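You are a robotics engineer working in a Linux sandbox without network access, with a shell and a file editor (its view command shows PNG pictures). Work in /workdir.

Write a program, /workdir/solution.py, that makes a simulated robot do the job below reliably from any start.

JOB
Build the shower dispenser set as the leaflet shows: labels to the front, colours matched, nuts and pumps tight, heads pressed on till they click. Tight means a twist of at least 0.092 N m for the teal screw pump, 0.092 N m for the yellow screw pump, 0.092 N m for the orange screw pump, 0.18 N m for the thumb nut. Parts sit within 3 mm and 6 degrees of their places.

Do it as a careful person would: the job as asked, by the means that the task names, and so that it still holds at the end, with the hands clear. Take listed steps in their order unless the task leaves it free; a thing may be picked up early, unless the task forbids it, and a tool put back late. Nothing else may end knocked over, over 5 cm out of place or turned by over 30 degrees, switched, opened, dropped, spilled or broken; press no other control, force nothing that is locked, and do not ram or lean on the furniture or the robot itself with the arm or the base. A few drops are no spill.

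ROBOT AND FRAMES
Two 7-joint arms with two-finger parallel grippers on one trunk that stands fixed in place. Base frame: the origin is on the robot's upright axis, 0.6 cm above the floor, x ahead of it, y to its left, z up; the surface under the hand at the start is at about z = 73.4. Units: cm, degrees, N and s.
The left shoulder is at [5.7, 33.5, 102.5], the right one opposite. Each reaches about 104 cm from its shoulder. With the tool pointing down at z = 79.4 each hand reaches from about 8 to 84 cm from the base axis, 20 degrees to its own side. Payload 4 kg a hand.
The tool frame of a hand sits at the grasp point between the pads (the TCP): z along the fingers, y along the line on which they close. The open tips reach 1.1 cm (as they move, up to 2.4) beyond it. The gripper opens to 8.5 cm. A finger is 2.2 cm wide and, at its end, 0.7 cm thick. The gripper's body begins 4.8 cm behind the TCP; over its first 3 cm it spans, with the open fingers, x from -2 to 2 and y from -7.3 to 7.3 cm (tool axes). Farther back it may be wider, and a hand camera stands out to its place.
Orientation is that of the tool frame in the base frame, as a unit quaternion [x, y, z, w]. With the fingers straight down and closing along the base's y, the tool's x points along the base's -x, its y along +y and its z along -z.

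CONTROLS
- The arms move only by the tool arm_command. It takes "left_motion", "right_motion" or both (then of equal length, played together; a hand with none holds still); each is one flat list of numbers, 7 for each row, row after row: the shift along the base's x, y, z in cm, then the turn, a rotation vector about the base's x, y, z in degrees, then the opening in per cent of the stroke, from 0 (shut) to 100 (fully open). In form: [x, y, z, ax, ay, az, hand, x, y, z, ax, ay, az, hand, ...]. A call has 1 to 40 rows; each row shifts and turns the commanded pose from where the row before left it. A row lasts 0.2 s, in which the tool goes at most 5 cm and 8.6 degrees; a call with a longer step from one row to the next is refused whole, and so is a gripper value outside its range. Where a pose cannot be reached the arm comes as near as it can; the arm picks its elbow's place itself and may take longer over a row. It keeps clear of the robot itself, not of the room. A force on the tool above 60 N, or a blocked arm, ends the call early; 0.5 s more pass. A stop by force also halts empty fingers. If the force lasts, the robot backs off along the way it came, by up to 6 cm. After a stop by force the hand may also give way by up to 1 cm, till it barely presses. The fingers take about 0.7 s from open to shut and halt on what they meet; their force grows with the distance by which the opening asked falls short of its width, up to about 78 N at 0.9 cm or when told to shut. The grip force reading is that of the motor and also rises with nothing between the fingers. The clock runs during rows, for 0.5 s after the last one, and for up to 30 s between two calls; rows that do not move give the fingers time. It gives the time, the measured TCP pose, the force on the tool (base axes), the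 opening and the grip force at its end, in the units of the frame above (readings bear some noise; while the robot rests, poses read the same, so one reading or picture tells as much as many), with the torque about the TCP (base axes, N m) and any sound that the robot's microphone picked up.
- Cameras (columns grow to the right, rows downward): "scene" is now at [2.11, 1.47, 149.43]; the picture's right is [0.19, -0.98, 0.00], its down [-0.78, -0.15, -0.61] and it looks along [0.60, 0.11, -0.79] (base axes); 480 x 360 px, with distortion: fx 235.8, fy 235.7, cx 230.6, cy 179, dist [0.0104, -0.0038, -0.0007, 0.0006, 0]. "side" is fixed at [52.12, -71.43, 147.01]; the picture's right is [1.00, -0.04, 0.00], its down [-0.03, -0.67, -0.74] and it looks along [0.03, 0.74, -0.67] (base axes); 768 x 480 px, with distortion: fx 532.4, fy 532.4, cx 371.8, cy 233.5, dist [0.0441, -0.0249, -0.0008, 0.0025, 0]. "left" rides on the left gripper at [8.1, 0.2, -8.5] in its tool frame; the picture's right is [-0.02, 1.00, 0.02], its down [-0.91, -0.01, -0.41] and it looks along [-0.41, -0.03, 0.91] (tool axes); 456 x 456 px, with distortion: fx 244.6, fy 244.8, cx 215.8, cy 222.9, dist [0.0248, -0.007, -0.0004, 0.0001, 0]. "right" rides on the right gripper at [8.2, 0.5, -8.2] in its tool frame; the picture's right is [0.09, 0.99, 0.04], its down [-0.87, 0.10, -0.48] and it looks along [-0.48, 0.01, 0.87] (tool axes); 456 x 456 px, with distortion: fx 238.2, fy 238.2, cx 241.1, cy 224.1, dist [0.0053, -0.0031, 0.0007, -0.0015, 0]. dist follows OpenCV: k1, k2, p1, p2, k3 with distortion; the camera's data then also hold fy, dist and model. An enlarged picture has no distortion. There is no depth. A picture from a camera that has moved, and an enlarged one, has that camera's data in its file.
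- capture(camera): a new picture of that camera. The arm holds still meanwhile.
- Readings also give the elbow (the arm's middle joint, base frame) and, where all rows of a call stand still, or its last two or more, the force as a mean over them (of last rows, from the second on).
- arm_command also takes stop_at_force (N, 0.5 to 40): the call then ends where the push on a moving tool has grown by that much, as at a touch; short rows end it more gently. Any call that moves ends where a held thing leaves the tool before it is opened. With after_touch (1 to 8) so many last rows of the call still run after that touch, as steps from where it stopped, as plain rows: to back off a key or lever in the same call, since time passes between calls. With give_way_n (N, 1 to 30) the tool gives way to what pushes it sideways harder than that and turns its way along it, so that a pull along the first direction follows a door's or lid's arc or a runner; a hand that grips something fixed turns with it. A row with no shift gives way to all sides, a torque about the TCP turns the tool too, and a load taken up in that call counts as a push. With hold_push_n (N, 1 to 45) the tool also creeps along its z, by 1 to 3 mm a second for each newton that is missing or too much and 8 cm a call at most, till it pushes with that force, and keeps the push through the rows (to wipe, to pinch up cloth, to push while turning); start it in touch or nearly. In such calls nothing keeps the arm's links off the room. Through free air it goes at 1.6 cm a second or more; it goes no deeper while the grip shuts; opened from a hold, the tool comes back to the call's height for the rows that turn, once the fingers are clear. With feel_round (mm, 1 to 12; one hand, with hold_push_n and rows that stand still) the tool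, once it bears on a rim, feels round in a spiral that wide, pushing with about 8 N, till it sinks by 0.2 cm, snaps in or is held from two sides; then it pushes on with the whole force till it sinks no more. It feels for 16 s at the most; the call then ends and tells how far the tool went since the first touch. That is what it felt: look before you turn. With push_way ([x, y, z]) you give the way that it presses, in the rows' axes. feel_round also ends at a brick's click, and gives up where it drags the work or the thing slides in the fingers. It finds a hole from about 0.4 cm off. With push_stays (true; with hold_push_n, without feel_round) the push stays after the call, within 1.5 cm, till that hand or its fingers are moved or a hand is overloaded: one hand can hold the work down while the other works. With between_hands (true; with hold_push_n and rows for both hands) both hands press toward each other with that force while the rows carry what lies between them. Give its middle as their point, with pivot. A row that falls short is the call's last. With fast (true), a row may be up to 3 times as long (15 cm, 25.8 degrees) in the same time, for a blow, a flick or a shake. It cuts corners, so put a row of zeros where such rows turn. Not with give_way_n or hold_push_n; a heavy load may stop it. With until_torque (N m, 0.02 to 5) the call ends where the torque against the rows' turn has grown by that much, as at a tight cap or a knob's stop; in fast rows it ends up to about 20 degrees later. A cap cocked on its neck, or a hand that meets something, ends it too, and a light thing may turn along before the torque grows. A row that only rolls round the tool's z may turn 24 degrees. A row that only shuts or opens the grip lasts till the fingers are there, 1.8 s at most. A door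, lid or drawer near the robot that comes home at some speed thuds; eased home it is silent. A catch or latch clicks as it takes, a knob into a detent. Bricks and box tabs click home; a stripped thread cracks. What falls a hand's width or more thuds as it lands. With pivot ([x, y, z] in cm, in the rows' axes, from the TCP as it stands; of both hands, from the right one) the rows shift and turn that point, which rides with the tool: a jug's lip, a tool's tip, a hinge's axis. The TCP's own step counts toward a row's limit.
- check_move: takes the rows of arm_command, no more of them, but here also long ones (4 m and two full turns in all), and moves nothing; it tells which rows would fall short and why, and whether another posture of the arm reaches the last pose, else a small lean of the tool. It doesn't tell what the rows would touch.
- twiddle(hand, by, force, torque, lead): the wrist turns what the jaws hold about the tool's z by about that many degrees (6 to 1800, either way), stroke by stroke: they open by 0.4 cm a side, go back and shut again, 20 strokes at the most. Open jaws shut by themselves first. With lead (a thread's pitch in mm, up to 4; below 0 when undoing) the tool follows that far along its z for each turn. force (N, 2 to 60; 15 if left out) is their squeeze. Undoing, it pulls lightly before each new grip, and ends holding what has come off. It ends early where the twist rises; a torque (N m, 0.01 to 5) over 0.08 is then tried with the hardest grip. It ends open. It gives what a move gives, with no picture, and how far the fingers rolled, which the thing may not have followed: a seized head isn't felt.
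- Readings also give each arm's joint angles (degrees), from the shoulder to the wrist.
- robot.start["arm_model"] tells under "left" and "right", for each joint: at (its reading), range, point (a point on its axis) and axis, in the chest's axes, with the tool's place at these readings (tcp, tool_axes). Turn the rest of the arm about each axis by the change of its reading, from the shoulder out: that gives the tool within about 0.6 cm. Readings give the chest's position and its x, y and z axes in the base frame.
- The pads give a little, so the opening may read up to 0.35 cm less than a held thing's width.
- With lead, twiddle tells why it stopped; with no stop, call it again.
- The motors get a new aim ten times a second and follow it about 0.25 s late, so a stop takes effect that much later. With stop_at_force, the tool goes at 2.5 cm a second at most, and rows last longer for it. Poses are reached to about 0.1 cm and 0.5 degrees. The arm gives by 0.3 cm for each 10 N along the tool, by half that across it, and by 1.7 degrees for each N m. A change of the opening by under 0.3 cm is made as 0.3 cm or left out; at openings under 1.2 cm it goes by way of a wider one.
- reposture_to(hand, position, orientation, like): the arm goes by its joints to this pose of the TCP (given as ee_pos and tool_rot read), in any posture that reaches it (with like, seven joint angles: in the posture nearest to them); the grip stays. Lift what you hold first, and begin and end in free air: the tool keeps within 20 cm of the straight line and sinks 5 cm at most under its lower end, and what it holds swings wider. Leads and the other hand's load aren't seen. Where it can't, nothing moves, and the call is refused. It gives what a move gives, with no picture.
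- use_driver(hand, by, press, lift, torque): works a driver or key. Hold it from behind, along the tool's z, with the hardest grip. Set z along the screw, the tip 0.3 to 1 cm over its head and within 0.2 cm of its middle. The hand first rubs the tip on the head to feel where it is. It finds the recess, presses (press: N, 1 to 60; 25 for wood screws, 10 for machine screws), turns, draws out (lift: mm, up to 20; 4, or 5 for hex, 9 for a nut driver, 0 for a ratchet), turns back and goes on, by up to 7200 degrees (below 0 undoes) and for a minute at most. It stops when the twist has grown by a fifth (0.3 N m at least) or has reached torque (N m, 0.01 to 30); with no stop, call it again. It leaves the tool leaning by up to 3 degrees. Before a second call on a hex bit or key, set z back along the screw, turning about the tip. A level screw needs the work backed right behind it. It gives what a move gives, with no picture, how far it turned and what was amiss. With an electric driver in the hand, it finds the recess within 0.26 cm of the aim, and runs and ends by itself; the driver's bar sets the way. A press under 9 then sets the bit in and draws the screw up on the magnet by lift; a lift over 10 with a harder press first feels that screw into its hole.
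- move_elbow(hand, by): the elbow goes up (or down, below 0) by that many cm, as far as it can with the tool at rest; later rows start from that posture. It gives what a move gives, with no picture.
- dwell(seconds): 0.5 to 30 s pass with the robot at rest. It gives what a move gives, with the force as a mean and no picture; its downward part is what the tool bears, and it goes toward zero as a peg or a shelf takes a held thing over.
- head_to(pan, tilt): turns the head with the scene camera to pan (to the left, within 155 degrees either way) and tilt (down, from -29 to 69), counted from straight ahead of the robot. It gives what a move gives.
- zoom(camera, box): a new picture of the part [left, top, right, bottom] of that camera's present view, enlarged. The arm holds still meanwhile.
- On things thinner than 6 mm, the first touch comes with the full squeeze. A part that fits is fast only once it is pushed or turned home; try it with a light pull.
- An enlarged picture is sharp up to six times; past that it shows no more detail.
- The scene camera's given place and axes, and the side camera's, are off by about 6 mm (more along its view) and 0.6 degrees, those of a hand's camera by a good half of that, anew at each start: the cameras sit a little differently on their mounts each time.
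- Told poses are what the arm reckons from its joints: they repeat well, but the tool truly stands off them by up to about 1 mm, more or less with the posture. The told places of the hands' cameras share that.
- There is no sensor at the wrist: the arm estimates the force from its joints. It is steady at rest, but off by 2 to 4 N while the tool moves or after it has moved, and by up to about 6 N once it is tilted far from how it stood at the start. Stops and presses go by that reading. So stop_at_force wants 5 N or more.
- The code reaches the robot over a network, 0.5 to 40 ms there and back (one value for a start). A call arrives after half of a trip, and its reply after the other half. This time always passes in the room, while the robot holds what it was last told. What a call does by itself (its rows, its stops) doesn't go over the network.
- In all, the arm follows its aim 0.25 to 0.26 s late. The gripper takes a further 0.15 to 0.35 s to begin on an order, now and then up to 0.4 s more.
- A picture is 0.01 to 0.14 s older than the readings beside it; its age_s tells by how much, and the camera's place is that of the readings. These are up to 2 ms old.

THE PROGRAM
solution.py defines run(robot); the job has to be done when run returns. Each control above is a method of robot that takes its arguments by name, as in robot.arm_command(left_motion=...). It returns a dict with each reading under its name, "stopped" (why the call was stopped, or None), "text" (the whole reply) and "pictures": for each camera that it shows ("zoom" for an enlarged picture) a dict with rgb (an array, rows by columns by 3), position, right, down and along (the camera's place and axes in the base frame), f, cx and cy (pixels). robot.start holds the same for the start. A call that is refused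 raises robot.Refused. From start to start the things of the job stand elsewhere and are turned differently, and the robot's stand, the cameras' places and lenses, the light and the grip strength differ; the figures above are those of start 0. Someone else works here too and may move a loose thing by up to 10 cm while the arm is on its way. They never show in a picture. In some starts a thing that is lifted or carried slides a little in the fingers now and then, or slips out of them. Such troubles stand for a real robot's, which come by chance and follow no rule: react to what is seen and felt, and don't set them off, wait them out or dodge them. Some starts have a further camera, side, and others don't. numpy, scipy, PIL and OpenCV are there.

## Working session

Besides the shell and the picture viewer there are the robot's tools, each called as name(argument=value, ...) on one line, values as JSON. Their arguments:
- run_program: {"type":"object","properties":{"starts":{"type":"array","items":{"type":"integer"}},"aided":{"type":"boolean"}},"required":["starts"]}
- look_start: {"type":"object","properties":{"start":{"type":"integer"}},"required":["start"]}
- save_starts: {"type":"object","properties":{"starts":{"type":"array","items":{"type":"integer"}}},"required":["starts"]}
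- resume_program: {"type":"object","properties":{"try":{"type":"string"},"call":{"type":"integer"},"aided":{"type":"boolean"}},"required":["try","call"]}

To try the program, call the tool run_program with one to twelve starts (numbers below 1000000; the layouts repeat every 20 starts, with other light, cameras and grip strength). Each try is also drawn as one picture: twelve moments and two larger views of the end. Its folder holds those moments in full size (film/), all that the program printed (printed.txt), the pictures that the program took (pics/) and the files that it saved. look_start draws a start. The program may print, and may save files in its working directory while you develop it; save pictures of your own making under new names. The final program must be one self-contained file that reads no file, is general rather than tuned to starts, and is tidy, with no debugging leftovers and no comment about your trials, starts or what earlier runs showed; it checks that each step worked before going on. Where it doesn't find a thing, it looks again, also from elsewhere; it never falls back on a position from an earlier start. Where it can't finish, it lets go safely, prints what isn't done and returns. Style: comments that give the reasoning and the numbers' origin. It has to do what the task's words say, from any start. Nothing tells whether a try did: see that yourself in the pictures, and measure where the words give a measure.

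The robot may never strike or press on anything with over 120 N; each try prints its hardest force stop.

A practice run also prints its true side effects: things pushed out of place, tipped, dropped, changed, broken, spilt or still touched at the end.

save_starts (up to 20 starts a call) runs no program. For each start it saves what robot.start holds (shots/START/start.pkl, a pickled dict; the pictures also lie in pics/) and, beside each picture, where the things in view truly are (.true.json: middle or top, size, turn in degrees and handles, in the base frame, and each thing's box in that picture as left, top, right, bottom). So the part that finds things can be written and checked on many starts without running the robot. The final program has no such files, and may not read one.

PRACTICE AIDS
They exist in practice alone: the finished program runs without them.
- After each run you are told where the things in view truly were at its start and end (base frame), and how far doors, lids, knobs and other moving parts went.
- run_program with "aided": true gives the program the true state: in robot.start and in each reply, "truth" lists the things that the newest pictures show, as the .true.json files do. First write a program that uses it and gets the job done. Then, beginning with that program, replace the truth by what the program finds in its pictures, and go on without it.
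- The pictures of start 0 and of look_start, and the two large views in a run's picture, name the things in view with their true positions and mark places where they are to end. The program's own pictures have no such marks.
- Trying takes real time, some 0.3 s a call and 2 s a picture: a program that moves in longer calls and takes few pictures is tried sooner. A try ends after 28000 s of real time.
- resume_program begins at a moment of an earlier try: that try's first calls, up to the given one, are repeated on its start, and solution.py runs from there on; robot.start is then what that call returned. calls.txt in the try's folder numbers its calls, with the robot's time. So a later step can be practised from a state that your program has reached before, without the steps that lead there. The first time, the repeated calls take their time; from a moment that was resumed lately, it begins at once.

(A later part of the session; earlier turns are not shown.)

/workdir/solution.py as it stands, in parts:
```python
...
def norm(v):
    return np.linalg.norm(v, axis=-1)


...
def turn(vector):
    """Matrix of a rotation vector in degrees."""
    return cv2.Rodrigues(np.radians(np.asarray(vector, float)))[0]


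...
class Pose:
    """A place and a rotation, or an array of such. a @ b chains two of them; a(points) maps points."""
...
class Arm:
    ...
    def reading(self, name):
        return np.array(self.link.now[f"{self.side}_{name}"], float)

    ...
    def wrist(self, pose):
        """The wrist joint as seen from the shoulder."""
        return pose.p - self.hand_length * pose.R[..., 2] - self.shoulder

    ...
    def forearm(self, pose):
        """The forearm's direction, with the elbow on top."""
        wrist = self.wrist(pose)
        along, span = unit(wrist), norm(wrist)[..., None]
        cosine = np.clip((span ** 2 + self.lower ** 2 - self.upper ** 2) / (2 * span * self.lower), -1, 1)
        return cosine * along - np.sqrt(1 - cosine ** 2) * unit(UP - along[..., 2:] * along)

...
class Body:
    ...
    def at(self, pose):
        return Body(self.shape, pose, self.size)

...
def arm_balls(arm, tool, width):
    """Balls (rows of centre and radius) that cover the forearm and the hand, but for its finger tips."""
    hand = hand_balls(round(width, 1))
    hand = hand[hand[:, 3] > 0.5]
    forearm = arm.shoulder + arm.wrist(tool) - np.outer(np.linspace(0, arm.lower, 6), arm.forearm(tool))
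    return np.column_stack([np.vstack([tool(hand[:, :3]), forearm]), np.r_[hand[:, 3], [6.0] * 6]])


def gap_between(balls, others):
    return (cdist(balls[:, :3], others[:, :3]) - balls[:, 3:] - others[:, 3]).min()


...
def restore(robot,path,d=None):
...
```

```bash
cd /workdir && for r in 124 138 130 127; do echo "=== $r"; grep -B7 -m2 "^SETBACK" runs/029_start$r/log.txt | grep -v "fit[0-9]* " | sed 's/File "[^"]*",//g; s/  */ /g; s/\^//g; s/~//g' | cut -c1-480; done
```

```text
=== 124
 lower True [-0.03 0.04 -0.02 0.23 -0.17 -0.12] [1.2 0.8 5. ]
screw left 260 lean 0 proud 0.77 brace 19/40
 #468 t=813 arm_command {} r [47.47, 2.44, 95.82] F [2.3, 2.9, 0.9] M [-0.48, 0.32, -0.47] w 3.97 0.0 right hand out of reach, approached as far as the arm can: row 23 (row 23: the arm would meet the other arm; short by 3.0 cm and 7.0 degrees)
SETBACK line 2083, in screw self.cruise(helper, helper.drawn_in(brace.tool.raised(4)))  line 1566, in cruise arm.move(*self.bench.route(arm, pose), step=ROW_CM if arm.load is None else 2.0)  line 321, in move raise Setback(f"the {self.side} arm fell short of its aim") 
--
UNWIND left [ -7.5 50.2 -65.8 76. 45.4 81.4 103.5] [ 14.9 11.4 4.5 81.2 -0.9 87.4 -10.6]
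screw left 260 lean 0 proud 0.84 brace 19/40
 #502 t=921 arm_command {} r [47.5, 3.1, 95.83] F [2.6, 1.0, 0.9] M [-0.21, 0.48, -0.14] w 4.77 0.0 right hand out of reach, approached as far as the arm can: row 14 (row 14: the arm would meet the other arm; short by 1.2 cm and 1.0 degrees)
SETBACK line 2083, in screw self.cruise(helper, helper.drawn_in(brace.tool.raised(4)))  line 1566, in cruise arm.move(*self.bench.route(arm, pose), step=ROW_CM if arm.load is None else 2.0)  line 321, in move raise Setback(f"the {self.side} arm fell short of its aim") 
=== 138
 #483 t=716 arm_command {'stop_at_force': 6} l [72.42, 24.17, 88.15] F [-0.9, -1.2, 0.8] M [0.02, -0.15, 0.05] w 2.45 36.5 stopped in row 10 (left hand): force
 lower True [-0.01 0.03 0.11 0.21 -0.15 0.44] [-0.9 -1.2 0.8]
screw left 260 lean 0 proud 0.74 brace 24/40
 #486 t=729 arm_command {} r [46.58, 19.41, 95.0] F [1.4, 0.5, 2.4] M [-0.22, 0.3, 0.02] w 3.65 0.0 right hand out of reach, approached as far as the arm can: row 20 (row 20: the arm would meet the other arm; short by 3.5 cm and 2.0 degrees)
SETBACK line 2083, in screw self.cruise(helper, helper.drawn_in(brace.tool.raised(4)))  line 1566, in cruise arm.move(*self.bench.route(arm, pose), step=ROW_CM if arm.load is None else 2.0)  line 321, in move raise Setback(f"the {self.side} arm fell short of its aim") 
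--
UNWIND right [ 62.7 46.1 -9.6 66.3 46.3 66.4 -94.5] [ 14.8 11.5 4.3 81.9 -0.8 86.7 -10.4]
screw left 260 lean 0 proud 0.73 brace 24/40
 #519 t=824 arm_command {} r [46.41, 19.07, 94.95] F [2.4, 0.6, 2.8] M [-0.16, 0.44, 0.12] w 4.44 0.0 right hand out of reach, approached as far as the arm can: row 25 (row 25: the arm would meet the other arm; short by 2.4 cm and 5.0 degrees)
SETBACK line 2083, in screw self.cruise(helper, helper.drawn_in(brace.tool.raised(4)))  line 1566, in cruise arm.move(*self.bench.route(arm, pose), step=ROW_CM if arm.load is None else 2.0)  line 321, in move raise Setback(f"the {self.side} arm fell short of its aim") 
=== 130
 lower True [-0.02 0.04 -0.05 0.09 -0.16 0.47] [1.7 2.3 2.9]
screw left 260 lean 0 proud 0.53 brace 22/20
 #348 t=598 arm_command {} r [36.14, -4.13, 94.93] F [0.1, 0.9, -2.0] M [-0.05, -0.02, -0.05] w 3.53 0.0 right hand out of reach, approached as far as the arm can: row 21 (row 21: the arm would meet the other arm; short by 2.8 cm and 7.0 degrees)
SETBACK line 2083, in screw self.cruise(helper, helper.drawn_in(brace.tool.raised(4)))  line 1566, in cruise arm.move(*self.bench.route(arm, pose), step=ROW_CM if arm.load is None else 2.0)  line 321, in move raise Setback(f"the {self.side} arm fell short of its aim") 
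=== 127
 lower True [-0.03 -0. -0.05 0.13 -0.04 0.08] [-0.5 -1. 2.4]
screw left 100 lean 0 proud 0.53 brace 20/60
 tw 100:0.05 | total 100 tw 101:-0.14 | total 201 tw 100:-0.08 | total 301 tw 100:-0.09 | total 401 tw 101:-0.07 | total 502 tw 101:-0.08 | total 603 tw 100:-0.02 | total 703 tw 100:-0.05 | total 803 tw 100:-0.06 | total 903 tw 101:0.06 | total 1004 tw 100:-0.05 | total 1104 tw 100:0.07 | total 1205 tw 100:0.03 | total 1305 tw 100:-0.20 | total 1405 tw 100:-0.07 | total 1505 tw 100:-0.06 | total 1605 tw 100:-0.03 | total 1705 tw 86:0.02 | total 1791 tw 86:-0.06 | total 1877 t
 H 2:0.11 2:0.33 2:0.38 2:0.40 2:0.01 2:0.05 2:-0.07 | total 2076 NIP 0.35
 #516 t=889 arm_command {} r [51.8, 17.43, 95.35] F [0.5, -0.3, -0.4] M [0.08, 0.0, -0.13] w 3.52 0.2 right hand out of reach, approached as far as the arm can: row 10 (row 10: the arm would meet the other arm; short by 4.4 cm and 4.0 degrees)
SETBACK line 1570, in park self.cruise(arm, arm.rest)  line 1566, in cruise arm.move(*self.bench.route(arm, pose), step=ROW_CM if arm.load is None else 2.0)  line 321, in move raise Setback(f"the {self.side} arm fell short of its aim") 
--
check teal head True [0.02 0. 0.07] yaw -0 tilt 1
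== saved teal_head call 1071 t 1790.7
plan yellow head left cost 0.2 w 2.0 lean 0 to [68.1 23.62 86.19] yaw -72 tilt 0
 route [(38, -25, 4), (38, -25, 7), (68, 23, 17)]
 #1081 t=1808 arm_command {} l [43.58, -16.5, 82.8] F [1.0, 0.7, -1.8] M [-0.27, 0.23, -0.1] w 0.0 43.5 stopped in row 9 (left hand): the held thing left the tool; the commanded pose is now the measured one
SETBACK line 1566, in cruise arm.move(*self.bench.route(arm, pose), step=ROW_CM if arm.load is None else 2.0)  line 312, in move reply = self.send(self.rows_through(way, step) + [np.zeros(6)] * 2) line 303, in send raise Slip("it slipped out of the fingers", self.pose.p) 
```

```bash
cd /workdir && sed -n '/saved second_thumb/,$p' runs/029_start137/log.txt | grep -v "fit[0-9]* \(see\|check\|look\|refit\)" | sed 's/File "[^"]*",//g; s/  */ /g; s/\^//g; s/~//g' | cut -c1-330 | head -90
```

```text
== saved second_thumb_nut call 530 t 953.9
plan teal pump right cost 2.4 w 3.0 lean 8 to [67.78 0.1 86.04] yaw -35 tilt 0
 route [(68, -24, 22), (59, -12, 24), (67, 0, 25)]
 fit087 <genexpr> q=0.65 d [-0. 0. 0. 0. 0. -0.] at [-0.07 -0. -1.24] yaw 119.7 size 1.066 0.1s
 fit088 <genexpr> q=0.65 d [-0. 0. 0. 0. 0. 0.] at [-0.07 -0. -1.24] yaw 119.7 size 1.066 0.1s
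 lower True [-0.01 0.03 0.02 -0. -0.15 0.01] [ 0.1 -0.1 3.6]
screw right 140 lean 4 proud 0.82 brace 19/20
 tw 140:0.11 | total 140 tw 141:0.06 | total 281 tw 140:0.05 | total 421 tw 140:0.16 | total 561 tw 140:0.14 | total 701 tw 126:0.05 | total 827 tw 126:0.11 H 2:0.19 2:0.22 2:0.16 2:0.32 2:0.24 2:0.10 2:0.11 | total 967 NIP 0.14
 tw 125:0.65 H 1:1.06 | total 1093 NIP 0.77
 H 1:0.42 1:0.87 | total 1096 NIP 0.61
check teal pump True [-0.07 0.06 -0.03] yaw 150 tilt 1
== saved teal_pump call 644 t 1141.4
plan yellow pump right cost 2.0 w 3.0 lean 8 to [61.18 0.45 86.04] yaw -38 tilt 0
 route [(70, -11, 22), (61, 0, 25)]
 fit097 <genexpr> q=0.61 d [ 0. -0. -0. -0. -0. 0.] at [-0. -0. -1.21] yaw 150.0 size 1.066 0.1s
 fit098 <genexpr> q=0.61 d [ 0. -0. -0. -0. -0. -0.] at [-0. -0. -1.21] yaw 150.0 size 1.066 0.1s
 #668 t=1178 arm_command {'stop_at_force': 6} r [60.87, 0.42, 89.56] F [1.1, -1.0, 1.0] M [-0.1, 0.18, 0.36] w 3.0 37.5 stopped in row 18 (right hand): force
 lower True [-0.06 -0.03 0.02 0.19 0.01 0.15] [ 1.1 -1. 1. ]
screw right 260 lean 0 proud 0.82 brace 13/30
 tw 260:0.29 | total 260 tw 260:0.22 | total 520 tw 260:-0.01 | total 780 tw 245:0.47 H 1:1.03 | total 1027 NIP 0.84
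 H 1:0.65 | total 1028 NIP 0.26
check yellow pump True [0.02 0.05 0.02] yaw 150 tilt 0
== saved yellow_pump call 723 t 1287.7
plan orange pump right cost 0.5 w 3.0 lean 0 to [54.94 1.5 86.04] yaw 139 tilt 0
 route [(69, -17, 22), (54, 1, 25)]
 fit107 <genexpr> q=0.64 d [-0. 0. 0. -0. 0. -0.] at [-0.13 -0.01 -1.14] yaw -149.8 size 1.066 0.1s
 fit108 <genexpr> q=0.64 d [-0. 0. 0. -0. 0. 0.] at [-0.13 -0.01 -1.14] yaw -149.8 size 1.066 0.2s
 lower True [ 0.04 0.07 0.05 -0.11 0.29 0.06] [ 1.4 -0.2 4.3]
screw left 140 lean 12 proud 0.85 brace 18/10
 tw 140:0.02 | total 140 tw 140:0.06 | total 281 tw 140:-0.06 | total 421 tw 140:0.11 | total 561 tw 140:-0.05 | total 701 tw 126:-0.01 | total 827 tw 126:0.04 | total 952 tw 125:0.33 H 1:0.64 | total 1079 NIP 0.65
 H 2:0.05 2:0.03 2:0.01 2:-0.04 2:-0.07 2:-0.02 2:0.04 | total 1093 NIP 0.03
 tw 126:0.41 H 1:0.02 2:0.06 2:0.07 2:0.09 2:0.11 2:0.09 2:-0.05 | total 1233 NIP -0.07
 tw 126:0.41 H 2:0.08 2:0.06 2:-0.05 2:-0.01 2:-0.02 2:0.00 1:0.06 | total 1373 NIP -0.07
 tw 125:0.24 H 2:0.05 2:0.12 2:0.09 2:0.05 2:0.06 2:0.07 2:-0.05 | total 1512 NIP 0.03
 tw 126:0.03 H 2:0.02 2:0.01 2:0.04 2:0.03 2:0.03 2:0.03 2:0.00 | total 1652 NIP -0.06
 tw 126:0.16 H 2:-0.03 2:-0.06 2:-0.01 2:-0.01 2:-0.02 2:0.10 2:0.08 | total 1792 NIP -0.08
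 tw 126:0.27 H 2:0.07 2:0.10 2:0.14 2:-0.04 2:-0.07 2:-0.06 2:0.08 | total 1932 NIP -0.01
 tw 125:0.35 H 2:-0.03 2:0.10 2:0.08 2:0.10 2:0.02 2:0.05 2:0.03 | total 2071 NIP -0.09
 tw 125:0.34 H 2:-0.05 2:-0.08 2:-0.04 2:0.07 2:0.07 2:0.07 2:0.16 | total 2211 NIP 0.04
 tw 125:0.28 H 2:0.01 2:0.06 2:0.04 2:0.04 2:0.07 2:0.04 2:0.01 | total 2350 NIP -0.07
 tw 126:0.22 H 2:0.05 2:-0.05 2:-0.05 2:0.00 2:0.06 2:0.06 2:0.04 | total 2490 NIP -0.01
SETBACK line 2086, in screw self.turn_home(part, grasp, stroke, proud)  line 2368, in _turn_home try: _th(s,part,grasp,*a)  line 2118, in turn_home raise Setback("it does not get tight") 
== saved sb1 call 995 t 1662.8
orange pump: it does not get tight
orange pump: the stand or the leaflet is not in sight
orange pump: the stand or the leaflet is not in sight
orange pump: the stand or the leaflet is not in sight
orange pump: the stand or the leaflet is not in sight
orange pump: the stand or the leaflet is not in sight
orange pump: the stand or the leaflet is not in sight
orange pump: the stand or the leaflet is not in sight
Traceback (most recent call last):
<run_path>.Setback: the orange pump could not be fitted

FAILED Setback('the orange pump could not be fitted') ['orange pump: it does not get tight']
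```

```bash
cd /workdir && ls runs/029_start137/film; sed -n '735,790p' runs/029_start137/calls.txt | cut -c1-200
```

```text
00_0s.png
01_56s.png
02_145s.png
03_209s.png
04_295s.png
05_460s.png
06_635s.png
07_979s.png
08_1148s.png
09_1349s.png
10_1663s.png
11_1878s.png
735 1303.1 s arm_command
736 1307.6 s arm_command
737 1311.9 s arm_command
738 1311.9 s zoom
739 1312.4 s zoom
740 1312.4 s zoom
741 1314.9 s arm_command
742 1318.8 s arm_command
743 1322.8 s arm_command
744 1324.3 s arm_command
745 1328.3 s arm_command
746 1332.4 s arm_command
747 1336.3 s arm_command
748 1336.3 s zoom
749 1337.6 s arm_command
750 1340.9 s arm_command
751 1345.1 s arm_command
752 1345.8 s arm_command
753 1349.1 s arm_command
754 1350.2 s arm_command
755 1351.5 s arm_command
756 1355.6 s arm_command
757 1356.8 s arm_command
758 1360.7 s arm_command
759 1361.4 s arm_command
760 1362.7 s arm_command
761 1366.6 s arm_command
762 1367.7 s arm_command
763 1371.6 s arm_command
764 1372.3 s arm_command
765 1373.0 s arm_command
766 1374.3 s arm_command
767 1378.2 s arm_command
768 1379.8 s arm_command
769 1383.7 s arm_command
770 1384.4 s arm_command
771 1385.3 s arm_command
772 1389.3 s arm_command
773 1390.2 s arm_command
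774 1394.1 s arm_command
775 1394.8 s arm_command
776 1395.5 s arm_command
777 1396.8 s arm_command
778 1400.7 s arm_command
779 1402.0 s arm_command
780 1405.9 s arm_command
781 1406.6 s arm_command
782 1407.3 s arm_command
783 1408.6 s arm_command
784 1412.3 s arm_command
785 1413.5 s arm_command
786 1417.2 s arm_command
787 1417.9 s arm_command
788 1419.2 s arm_command
789 1422.9 s arm_command
790 1424.0 s arm_command
```

View /workdir/runs/029_start137/film.png

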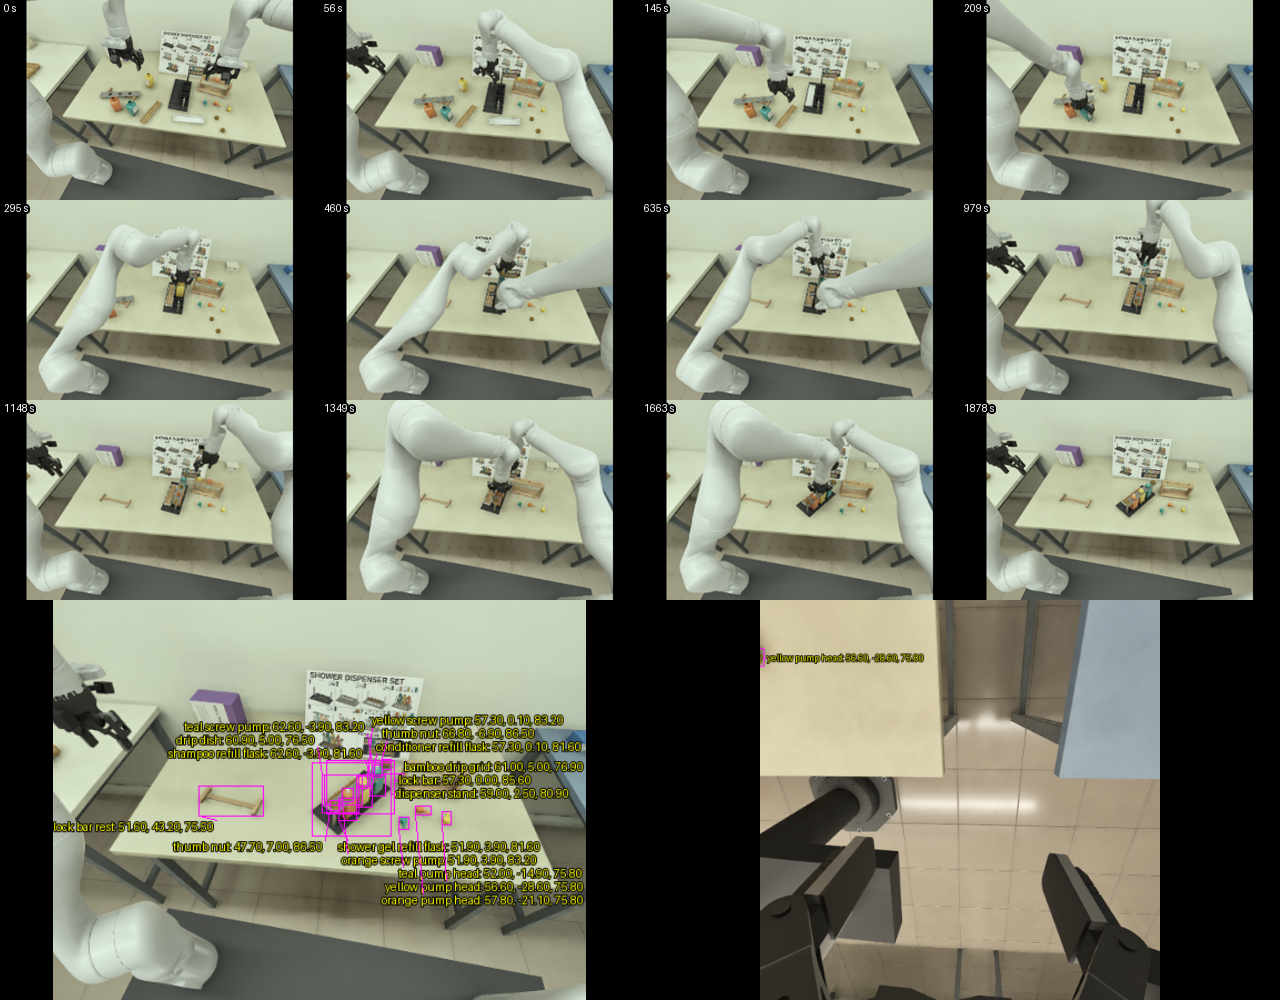

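```bash
cd /workdir && cat env.py t13.py t33.py | head -90; grep -n "def hand_balls" -A22 src/d_shapes.py; cat > t34.py <<'E'
import pickle,glob,types
from solution import *
from scipy.spatial.distance import cdist
def fk(model,ang,chest):
    pts=np.array(model['point'],float); ax=np.array(model['axis'],float); at=np.array(model['at'],float)
    T=Pose(); out=[]
    for k in range(7):
        out.append(T(pts[k]))
        R=turn(ax[k]*(ang[k]-at[k])); T=T@Pose(pts[k]-R@pts[k],R)
    out.append(T(np.array(model['tcp'])))
    return np.array(out)+chest
for f in ['124/state_sb1','124/state_sb2','124/state_sb3','138/state_sb1','138/state_sb2','138/state_sb4','130/state_sb1','127/state_sb2']:
    p='runs/029_start'+f+'.pkl'; d=pickle.load(open(p,'rb')); st=pickle.load(open(p.rsplit('/',1)[0]+'/start.pkl','rb'))
    rob=types.SimpleNamespace(start=dict(d['now'])); job=restore(rob,p)
    L,R=job.arms
    P=[fk(st['arm_model'][a.side],a.reading('joint angles'),np.array(d['now']['chest position'])) for a in job.arms]
    S=[[np.linspace(q[a],q[b],30) for a,b in((1,3),(3,5),(5,6),(6,7))] for q in P]
    D=np.array([[cdist(a,b).min() for b in S[1]] for a in S[0]])
    print(f,'mygap %.1f'%gap_between(arm_balls(L,L.pose,L.width),arm_balls(R,R.pose,R.width)),'elbow err',[round(float(norm(a.shoulder+a.wrist(a.pose)-a.lower*a.forearm(a.pose)-a.reading('elbow'))),1) for a in job.arms],'roll',[round(a.roll_now) for a in job.arms])
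    print(D[1:,1:].round(1).tolist())
print(P[0],[norm(P[0][k+1]-P[0][k]) for k in range(7)])
E
python t34.py
```

```text
import glob,sys
for _f in sorted(glob.glob('/workdir/src/*.py'))+['/workdir/dev/common.py']:
    exec(compile(open(_f).read(),_f,'exec'))
def sheet(ims,out='pics/m.png',cols=4,size=None,labels=None):
    ims=[cv2.resize(i,(size,int(size*i.shape[0]/i.shape[1])),interpolation=cv2.INTER_AREA if size<i.shape[1] else cv2.INTER_CUBIC) if size else i for i in ims]
    w=max(i.shape[1] for i in ims);h=max(i.shape[0] for i in ims)
    W=np.zeros((h*((len(ims)+cols-1)//cols),w*min(cols,len(ims)),3),np.uint8)
    for k,i in enumerate(ims):
        i=np.ascontiguousarray(i).copy(); cv2.putText(i,str(labels[k] if labels else k),(3,14),0,0.5,(255,0,0),1)
        W[k//cols*h:k//cols*h+i.shape[0],k%cols*w:k%cols*w+i.shape[1]]=i
    cv2.imwrite(out,W[...,::-1])
def gam(i,g=0.6): return (255*(i/255.)**g).astype(np.uint8)
np.set_printoptions(precision=3,suppress=True,linewidth=170)
import json,os
def pic(path):
    d=json.load(open(path.replace('.png','.json'))); d['rgb']=cv2.imread(path)[...,::-1].copy(); return d
def over_from(folder,first):
    ps=[pic(f'{folder}/pics/{k:03d}_zoom.png') for k in range(first,first+6)]
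    v=mosaic([View(p,told_pose(p)) for p in ps])
    v.paints=Paints(v.rgb, median_colour([v], lattice(range(45, 80, 2), range(-25, 50, 2), [74.0])))
    return v
def draw(v,*bs,k=None):
    k=k or (2 if v.rgb.shape[1]<700 else 1)
    im=cv2.resize((255*(v.rgb/255.)**0.75).astype(np.uint8),None,fx=k,fy=k,interpolation=cv2.INTER_CUBIC)
    for b in bs:
        if b is None: continue
        _,pix,_,w=b.trace(v)
        for p in pix[w>0]: cv2.circle(im,tuple(int(x) for x in np.round(((p+.5)*k-.5)*16)),10*k,(255,0,0),-1,cv2.LINE_AA,4)
    return im
class Fake:
    class Refused(Exception): pass
    def __init__(self): self.start={}
_CALLS=[0]
_s=open('/workdir/dev/log.py').read(); exec(_s[_s.index('def restore('):_s.index('def quiet')])
def load_insp(run,n):
    path=f'/workdir/runs/{run}/insp{n:03d}.pkl'; vs,name,region,st=pickle.load(open(path,'rb'))
    job=restore(Fake(),path,st); part=job.things[name]; views=[loadv(d) for d in vs]
    for v in views: v.screens=[*job.bench.bodies(part.body),Body(hand_shape(v.width),v.tool)]
    job.tell_colours(views)
    return job,part,views,region,job.seat_pose(Pose(dict(job.steps())[name]))
def pp(p): return '%s yaw %.0f tilt %.0f'%(p.p.round(2),p.yaw,p.tilt)
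from env import *
exec(open('dev/aid.py').read())
# offline: plan every step for every layout, from the true places
class Fake:
    class Refused(Exception): pass
def fake_job(s):
    r=Fake(); r.start=pickle.load(open(f'shots/{s}/start.pkl','rb')); job=Job(r)
    import json
    T=[]
    for f in glob.glob(f'shots/{s}/pics/*.true.json'):
        x=json.load(open(f)); T+=x if isinstance(x,list) else [v for v in x.values() if isinstance(v,list) and v and isinstance(v[0],dict)][0]
    T=list({(t['name'],tuple(t['centre'])):t for t in T}.values())
    st=[t for t in T if 'stand' in t['name']][0]; size=st['size'][0]/25.14; b=job.bench
    b.stand=Body(STAND.shape,tpose(st),size); b.table=st['foot_top_z'][0]; nuts=['first thumb nut','second thumb nut']
    for t in T:
        n=nuts.pop(0) if t['name']=='thumb nut' else NAMES.get(t['name'])
        if n: job.things[n].body=Body(job.things[n].kind.shape,tpose(t),size)
    P=np.array([job.things[c+' pump'].body.pose.p for c in COLOURS if job.things[c+' pump'].body])
    if len(P)==3: job.things['rack'].body=Body(RACK.shape,upright([*P.mean(0)[:2],b.table],bearing(P[1]-P[0])),size)
    b.top=cv2.convexHull(np.vstack([x.corners for x in b.bodies()])[:,:2].astype(np.float32)); job.order=COLOURS
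    return job
if __name__=='__main__':
  for s in range(0,20,3):
    job=fake_job(s); b=job.bench; out=[]; t0=time.time()
    for name,place in job.steps():
        part=job.things[name]; kind=part.kind
        if part.body is None: out.append('-'); part.body=Body(kind.shape,Pose(),b.stand.size)
        else:
            goals=[job.seat_pose(upright(place,y)) for y in range(0,360,360 if kind is FLASK else kind.period or 30)]
            try:
                g=b.plan_move(part,goals,True)
                out.append('%s%.1f/%.0f%s'%(g.arm.side[0],g.cost,180-g.tool.tilt,'' if g.goal in goals else 'R')+('*' if abs(g.width/b.stand.size-kind.holds[0].width)>.1 else ''))
                arm=g.arm; st=g.tool.raised(kind.lift); n=job.link.now
                n[arm.side+'_ee_pos']=st.p; n[arm.side+'_tool_rot']=Rotation.from_matrix(st.R).as_quat(); n[arm.side+'_grip_width']=g.width
                n[arm.side+'_joint angles']=[0]*6+[(180-arm.roll(st))*arm.sign]
                arm.load=part.body.at(g.tool.inv()@part.body.pose); keep=part.body; part.body=None
                w=b.route(arm,g.goal.raised(kind.entry+1.5)@arm.load.pose.inv())
                out[-1]+='h%.0f%s'%(w[0](arm.load.corners)[:,2].min()-b.table,'+'*(len(w)-1)); arm.load=None; part.body=keep
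            except Setback as e: out.append('NO')
        part.body=part.body.at(job.seat_pose(Pose(place)))
        if kind.lead:
            g,st=b.plan_screwing(part,None)
            if st<260 or g.tool.tilt<179: out[-1]+='(%d,%.0f)'%(st,180-g.tool.tilt)
        b.stand=Body(b.stand.shape.holding(kind.shape,np.array(place)),b.stand.pose,b.stand.size); b.things.remove(part)
    print(s,' '.join(out).replace('/0',''),'%.0fs'%(time.time()-t0))
from t13 import *
rng=np.random.default_rng(1)
for s in map(int,sys.argv[1].split(',')):
    job=fake_job(s%20); b=job.bench; out=[]; t0=time.time()
21:def hand_balls(width):
22-    """Balls (rows of centre and radius) that cover the fingers, their links, the wrist and the camera."""
23-    tip, half = tip_reach(width), width / 2
24-    rods = [((0, 0, -11), (0, 0, -14), 4.2), ((0, 0, -17), (0, 0, -31), 5.0),
25-            ((8.3, 0, -10), (7, 0, -13), 3.0), ((6, -2.5, -18), (6, 2.5, -18), 3.0)]
26-    for side in (-1, 1):
27-        rods.append(((0, side * (half + 0.55), tip - 1.4), (0, side * (half + 0.85), tip - 3.6), 0.62))
28-        for x in (-0.75, 0, 0.75):
29-            rods.append(((x, side * (half + 0.33), tip - 0.4), (x, side * (half + 0.33), tip - 3.6), 0.35))
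30-        for x in (-0.8, 0.8):
31-            knuckle = (x, side * (half + 2.3), tip - 5.2)
32-            rods += [((x, side * (half + 1), tip - 4.8), knuckle, 0.9), (knuckle, (x, side * 5.8, -8), 0.9)]
33-    return np.array([[*centre, radius] for a, b, radius in rods
34-                     for centre in np.linspace(a, b, int(norm(np.subtract(a, b)) / radius / 1.3) + 2)])
35-
36-
37-def hand_shape(width):
38-    """What the gripper hides from its camera, in the tool frame."""
39-    shape, tip = Shape(), tip_reach(width)
40-    shape.box(3.7, 4.2, -31.0, -7.5)
41-    for side in (-1, 1):
42-        shape.box(1.1, 0.34, tip - 3.8, tip, (0, side * (width / 2 + 0.33)))
43-        shape.box(0.8, 0.75, tip - 3.8, tip - 0.5, (0, side * (width / 2 + 0.75)))
124/state_sb1 mygap 6.1 elbow err [7.1, 12.8] roll [296, 275]
[[11.2, 11.2, 18.8], [36.3, 27.3, 21.2], [40.7, 27.7, 19.9]]
124/state_sb2 mygap 5.7 elbow err [6.2, 6.0] roll [298, 103]
[[11.7, 11.7, 19.0], [36.5, 27.3, 21.0], [40.7, 27.6, 19.6]]
124/state_sb3 mygap 5.5 elbow err [6.2, 8.8] roll [298, 265]
[[11.6, 11.6, 18.9], [36.7, 27.4, 21.1], [40.9, 27.8, 19.7]]
138/state_sb1 mygap 3.0 elbow err [3.4, 2.9] roll [302, 86]
[[13.7, 13.1, 18.1], [44.0, 34.3, 27.3], [47.3, 34.6, 26.3]]
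138/state_sb2 mygap 3.4 elbow err [4.1, 6.7] roll [301, 241]
[[13.6, 13.0, 18.1], [44.0, 34.5, 27.6], [47.3, 34.7, 26.5]]
138/state_sb4 mygap 3.1 elbow err [4.0, 6.8] roll [301, 242]
[[13.4, 12.7, 17.7], [43.9, 34.4, 27.5], [47.4, 34.7, 26.5]]
130/state_sb1 mygap 4.9 elbow err [5.7, 6.7] roll [297, 241]
[[12.3, 12.3, 19.7], [29.8, 24.2, 21.0], [37.5, 25.4, 20.2]]
127/state_sb2 mygap 3.8 elbow err [9.3, 16.8] roll [213, 167]
[[19.7, 15.0, 15.4], [33.1, 24.0, 20.6], [36.0, 24.3, 20.0]]
[[  5.99  32.99  89.65]
 [  6.26  33.46 102.49]
 [ 23.32  24.22 110.68]
 [ 40.03  14.03 118.38]
 [ 60.87  13.58 117.59]
 [ 71.46  13.55 117.44]
 [ 71.45  13.52 100.7 ]
 [ 71.44  13.52  86.49]] [np.float64(12.85138513935366), np.float64(21.05322303116556), np.float64(21.037178993391684), np.float64(20.854021194963806), np.float64(10.593870869516953), np.float64(16.740005973714577), np.float64(14.21000351864841)]
```

```bash
cd /workdir && cat src/e_find.py; cat t33.py; ls runs/029_start137/pics | tail -14
```

```text
# ---------------------------------------------------------------- finding things

TABLE_RGB = np.array([0.76, 0.72, 0.61])
# Lowest and highest hue, saturation and value, once the picture is scaled to give the table that colour.
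PAINTS = {
    "teal": ((140, 0.24, 0.2), (215, 2, 2)),
    "yellow": ((44, 0.36, 0.35), (85, 2, 2)),
    "orange": ((5, 0.47, 0.4), (42, 2, 2)),
    "brass": ((25, 0.4, 0.25), (60, 2, 2)),
    "wood": ((28, 0.29, 0.45), (56, 0.57, 2)),
    "purple": ((235, 0.15, 0.1), (335, 2, 2)),
    "black": ((-99, -1, 0.08), (999, 0.3, 0.46)),
    "grey": ((-99, -1, 0.5), (999, 0.17, 2)),
    "white": ((-99, -1, 0.68), (999, 0.15, 2)),
}
PAINT_BLEND = np.float32([12, 0.06, 0.12])      # the widths over which a paint fades out at those limits


class Paints(dict):
    """For each paint, a map of how much each pixel looks like it (0 to 1).

    Every camera has its own colour cast, so colours are judged against that of the bare table.
    """

    def __init__(self, rgb, table_rgb):
        super().__init__()
        scaled = (rgb * TABLE_RGB / np.maximum(table_rgb, 1)).astype(np.float32)
        self.hsv = cv2.cvtColor(cv2.GaussianBlur(scaled, (0, 0), 1.0), cv2.COLOR_RGB2HSV)

    def __missing__(self, paint):
        low, high = np.float32(PAINTS[paint])
        inside = np.minimum(self.hsv - low, high - self.hsv) / PAINT_BLEND
        self[paint] = np.clip(inside + 0.5, 0, 1).prod(2)
        return self[paint]

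    def tint(self, pixels):
        """The median colour at these pixels, as a vector: its direction is the hue, its length the saturation."""
        columns, rows = pixels.astype(int).T
        return np.median([saturation * heading(hue) for hue, saturation, _ in self.hsv[rows, columns]], 0)


def median_colour(views, points):
    return np.median(np.vstack([sample(view.rgb, view.project(points))[view.shows(points)] for view in views]), 0)


def painted(view, paint, points):
    """How much the view shows the paint at each of these points; 0 where it doesn't show the point."""
    return sample(view.paints[paint], view.project(points)) * view.shows(points)


def rated(body, views, doubt, paint):
    """The body fitted to the views, and a score: the share of its edges found, less if it lacks its paint or is mostly hidden."""
    body, _ = align(body, views, doubt, paint=paint)
    seen, whole = np.sum([(body.trace(view)[3], body.shape.outline(body.local(view.pose.p))[2]) for view in views], 2).T
    shares = np.array([polish(body, [view], np.zeros(7), body.pose.p, np.zeros(7))[1] for view in views])
    # A false fit may lie on other things' edges in some views, but not in all: the harmonic mean heeds the worst.
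    share = 1 / np.average(1 / (shares + 0.02), weights=seen * (shares > 0) + 1e-6) - 0.02
    colour = max(painted(view, paint, body(body.shape.core)).mean() for view in views)
    return body, share * np.sqrt(colour) * min(1, 1.6 * seen.sum() / max(whole.sum(), 1))


def likeliest(guesses, count, period):
    """The best few of these pairs of score and pose, none of them close to a better one."""
    poses = []
    for score, pose in sorted(guesses, key=lambda guess: -guess[0]):
        if len(poses) == count or score < 0.3:
            break
        if all(norm(pose.p - other.p) > 3 or angle_between(pose, other, period) > 25 for other in poses):
            poses.append(pose)
    return poses


def level_guesses(body, span, paint, views, feet):
    """Scores and poses of the body, turned by up to `span` and set on these places, wherever its paint shows.

    `feet` gives the places for a spacing.
    """
    radius = norm((body.corners - body.middle)[:, :2]).max()
    step = np.clip(radius / 10, 0.4, 2.0)
    spots = feet(step) + (body.middle[2] - body.foot) * UP
    nearby = [cv2.dilate(view.paints[paint], np.ones((9, 9), np.uint8), iterations=1 + int(2 * step)) for view in views]
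    spots = spots[np.any([sample(near, view.project(spots)) > 0.5 for near, view in zip(nearby, views)], 0)]
    shown = np.array([view.shows(spots) for view in views])
    tiles = np.round(spots[:, :2] / 20) @ [1, 1000]      # within 20 cm a thing looks much the same
    for tile, yaw in itertools.product(np.unique(tiles[shown.any(0)]), np.arange(0, span or 1, np.degrees(1.5 * step / radius))):
        chosen = (tiles == tile) & shown.any(0)
        places = spots[chosen]
        pose = body.pose.turned(yaw * UP, body.middle).moved(places.mean(0) - body.middle)
        changes = np.pad(places - places.mean(0), ((0, 0), (0, 4)))
        scores = np.average([match(body.at(pose), view.behind([]), changes, pose.p, 0.6 * step, paint, most=80)
                             for view in views], 0, shown[:, chosen])
        for k in np.argsort(-scores)[:40]:
            yield scores[k], pose.moved(changes[k, :3])


def painted_spots(paint, views, cells, free):
    """The middle of the largest lump of these free cells that the views agree to have this paint, if there is one."""
    shown = sum(view.shows(cells) for view in views)
    coloured = sum(painted(view, paint, cells) > 0.4 for view in views)
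    lumps, count = ndimage.label((coloured == shown) & (shown > 1) & free)
    return [cells[lumps == 1 + np.bincount(lumps.ravel())[1:].argmax()].mean(0)] if count else []


def tumbled_guesses(body, lies, paint, views, middle):
    """Scores and poses of the body about this middle: in its usual lies, and turned any way."""
    turns = [turn(yaw * UP) @ turn(lie) for lie in ((0, 0, 0), *lies) for yaw in range(0, 360, 12)]
    changes = np.random.default_rng(0).uniform(-1, 1, (80, 7)) * [1.2, 1.2, 2, 0, 0, 0, 0]
    blur = 0.08 * norm(body.corners - body.middle).max()
    for R in [*turns, *Rotation.random(400, 0).as_matrix()]:
        guess = body.at(Pose(middle - body.at(Pose(R=R)).middle, R))
        scores = np.mean([match(guess, view.behind([]), changes, middle, blur, paint, most=60) for view in views], 0)
        yield scores.max(), guess.pose.moved(changes[scores.argmax(), :3])
from t13 import *
rng=np.random.default_rng(1)
for s in map(int,sys.argv[1].split(',')):
    job=fake_job(s%20); b=job.bench; out=[]; t0=time.time()
    T=[]
    for f in glob.glob(f'shots/{s%20}/pics/*.true.json'):
        x=json.load(open(f)); T+=x if isinstance(x,list) else [v for v in x.values() if isinstance(v,list) and v and isinstance(v[0],dict)][0]
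    if s>=20:
        b.stand=b.stand.at(upright([rng.choice([44,56,68]),rng.choice([-8,8,25]),b.table],rng.uniform(0,360))); job.things['rack'].body=None
    job.things['leaflet'].body=Body(LEAFLET.shape, upright([max(72,b.stand.corners[:,0].max()+3),12,b.table], -90) @ Pose(R=turn((59, 0, 0))), 1.07)
    for name,place in job.steps():
        part=job.things[name]; kind=part.kind
        part.body=Body(kind.shape,job.seat_pose(Pose(place)),b.stand.size)
        if s>=20:
            for t in b.things:
                if t is not part and t.kind is not LEAFLET: t.body=None
        if kind.lead:
            try:
                g,st,br=b.plan_screwing(part,0,None)
                out.append('%s%d/%.0f+%.0f/%.0f'%(g.arm.side[0],st,180-g.tool.tilt,norm(br.tool.p-g.tool.p),180-br.tool.tilt))
            except Setback: out.append('NO')
        if kind in(FLASK,NUT,PUMP): b.knobs[place[0]]=kind.holds[-1].width
        b.stand=Body(b.stand.shape.holding(kind.shape,np.array(place)),b.stand.pose,b.stand.size); b.things.remove(part)
    print(s,b.stand.pose.p[:2].round(),'%.0f'%b.stand.pose.yaw,' '.join(out),'%.0fs'%(time.time()-t0),flush=True)
776_zoom.json
776_zoom.png
778_zoom.json
778_zoom.png
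780_zoom.json
780_zoom.png
791_zoom.json
791_zoom.png
792_zoom.json
792_zoom.png
793_zoom.json
793_zoom.png
801_zoom.json
801_zoom.png
```

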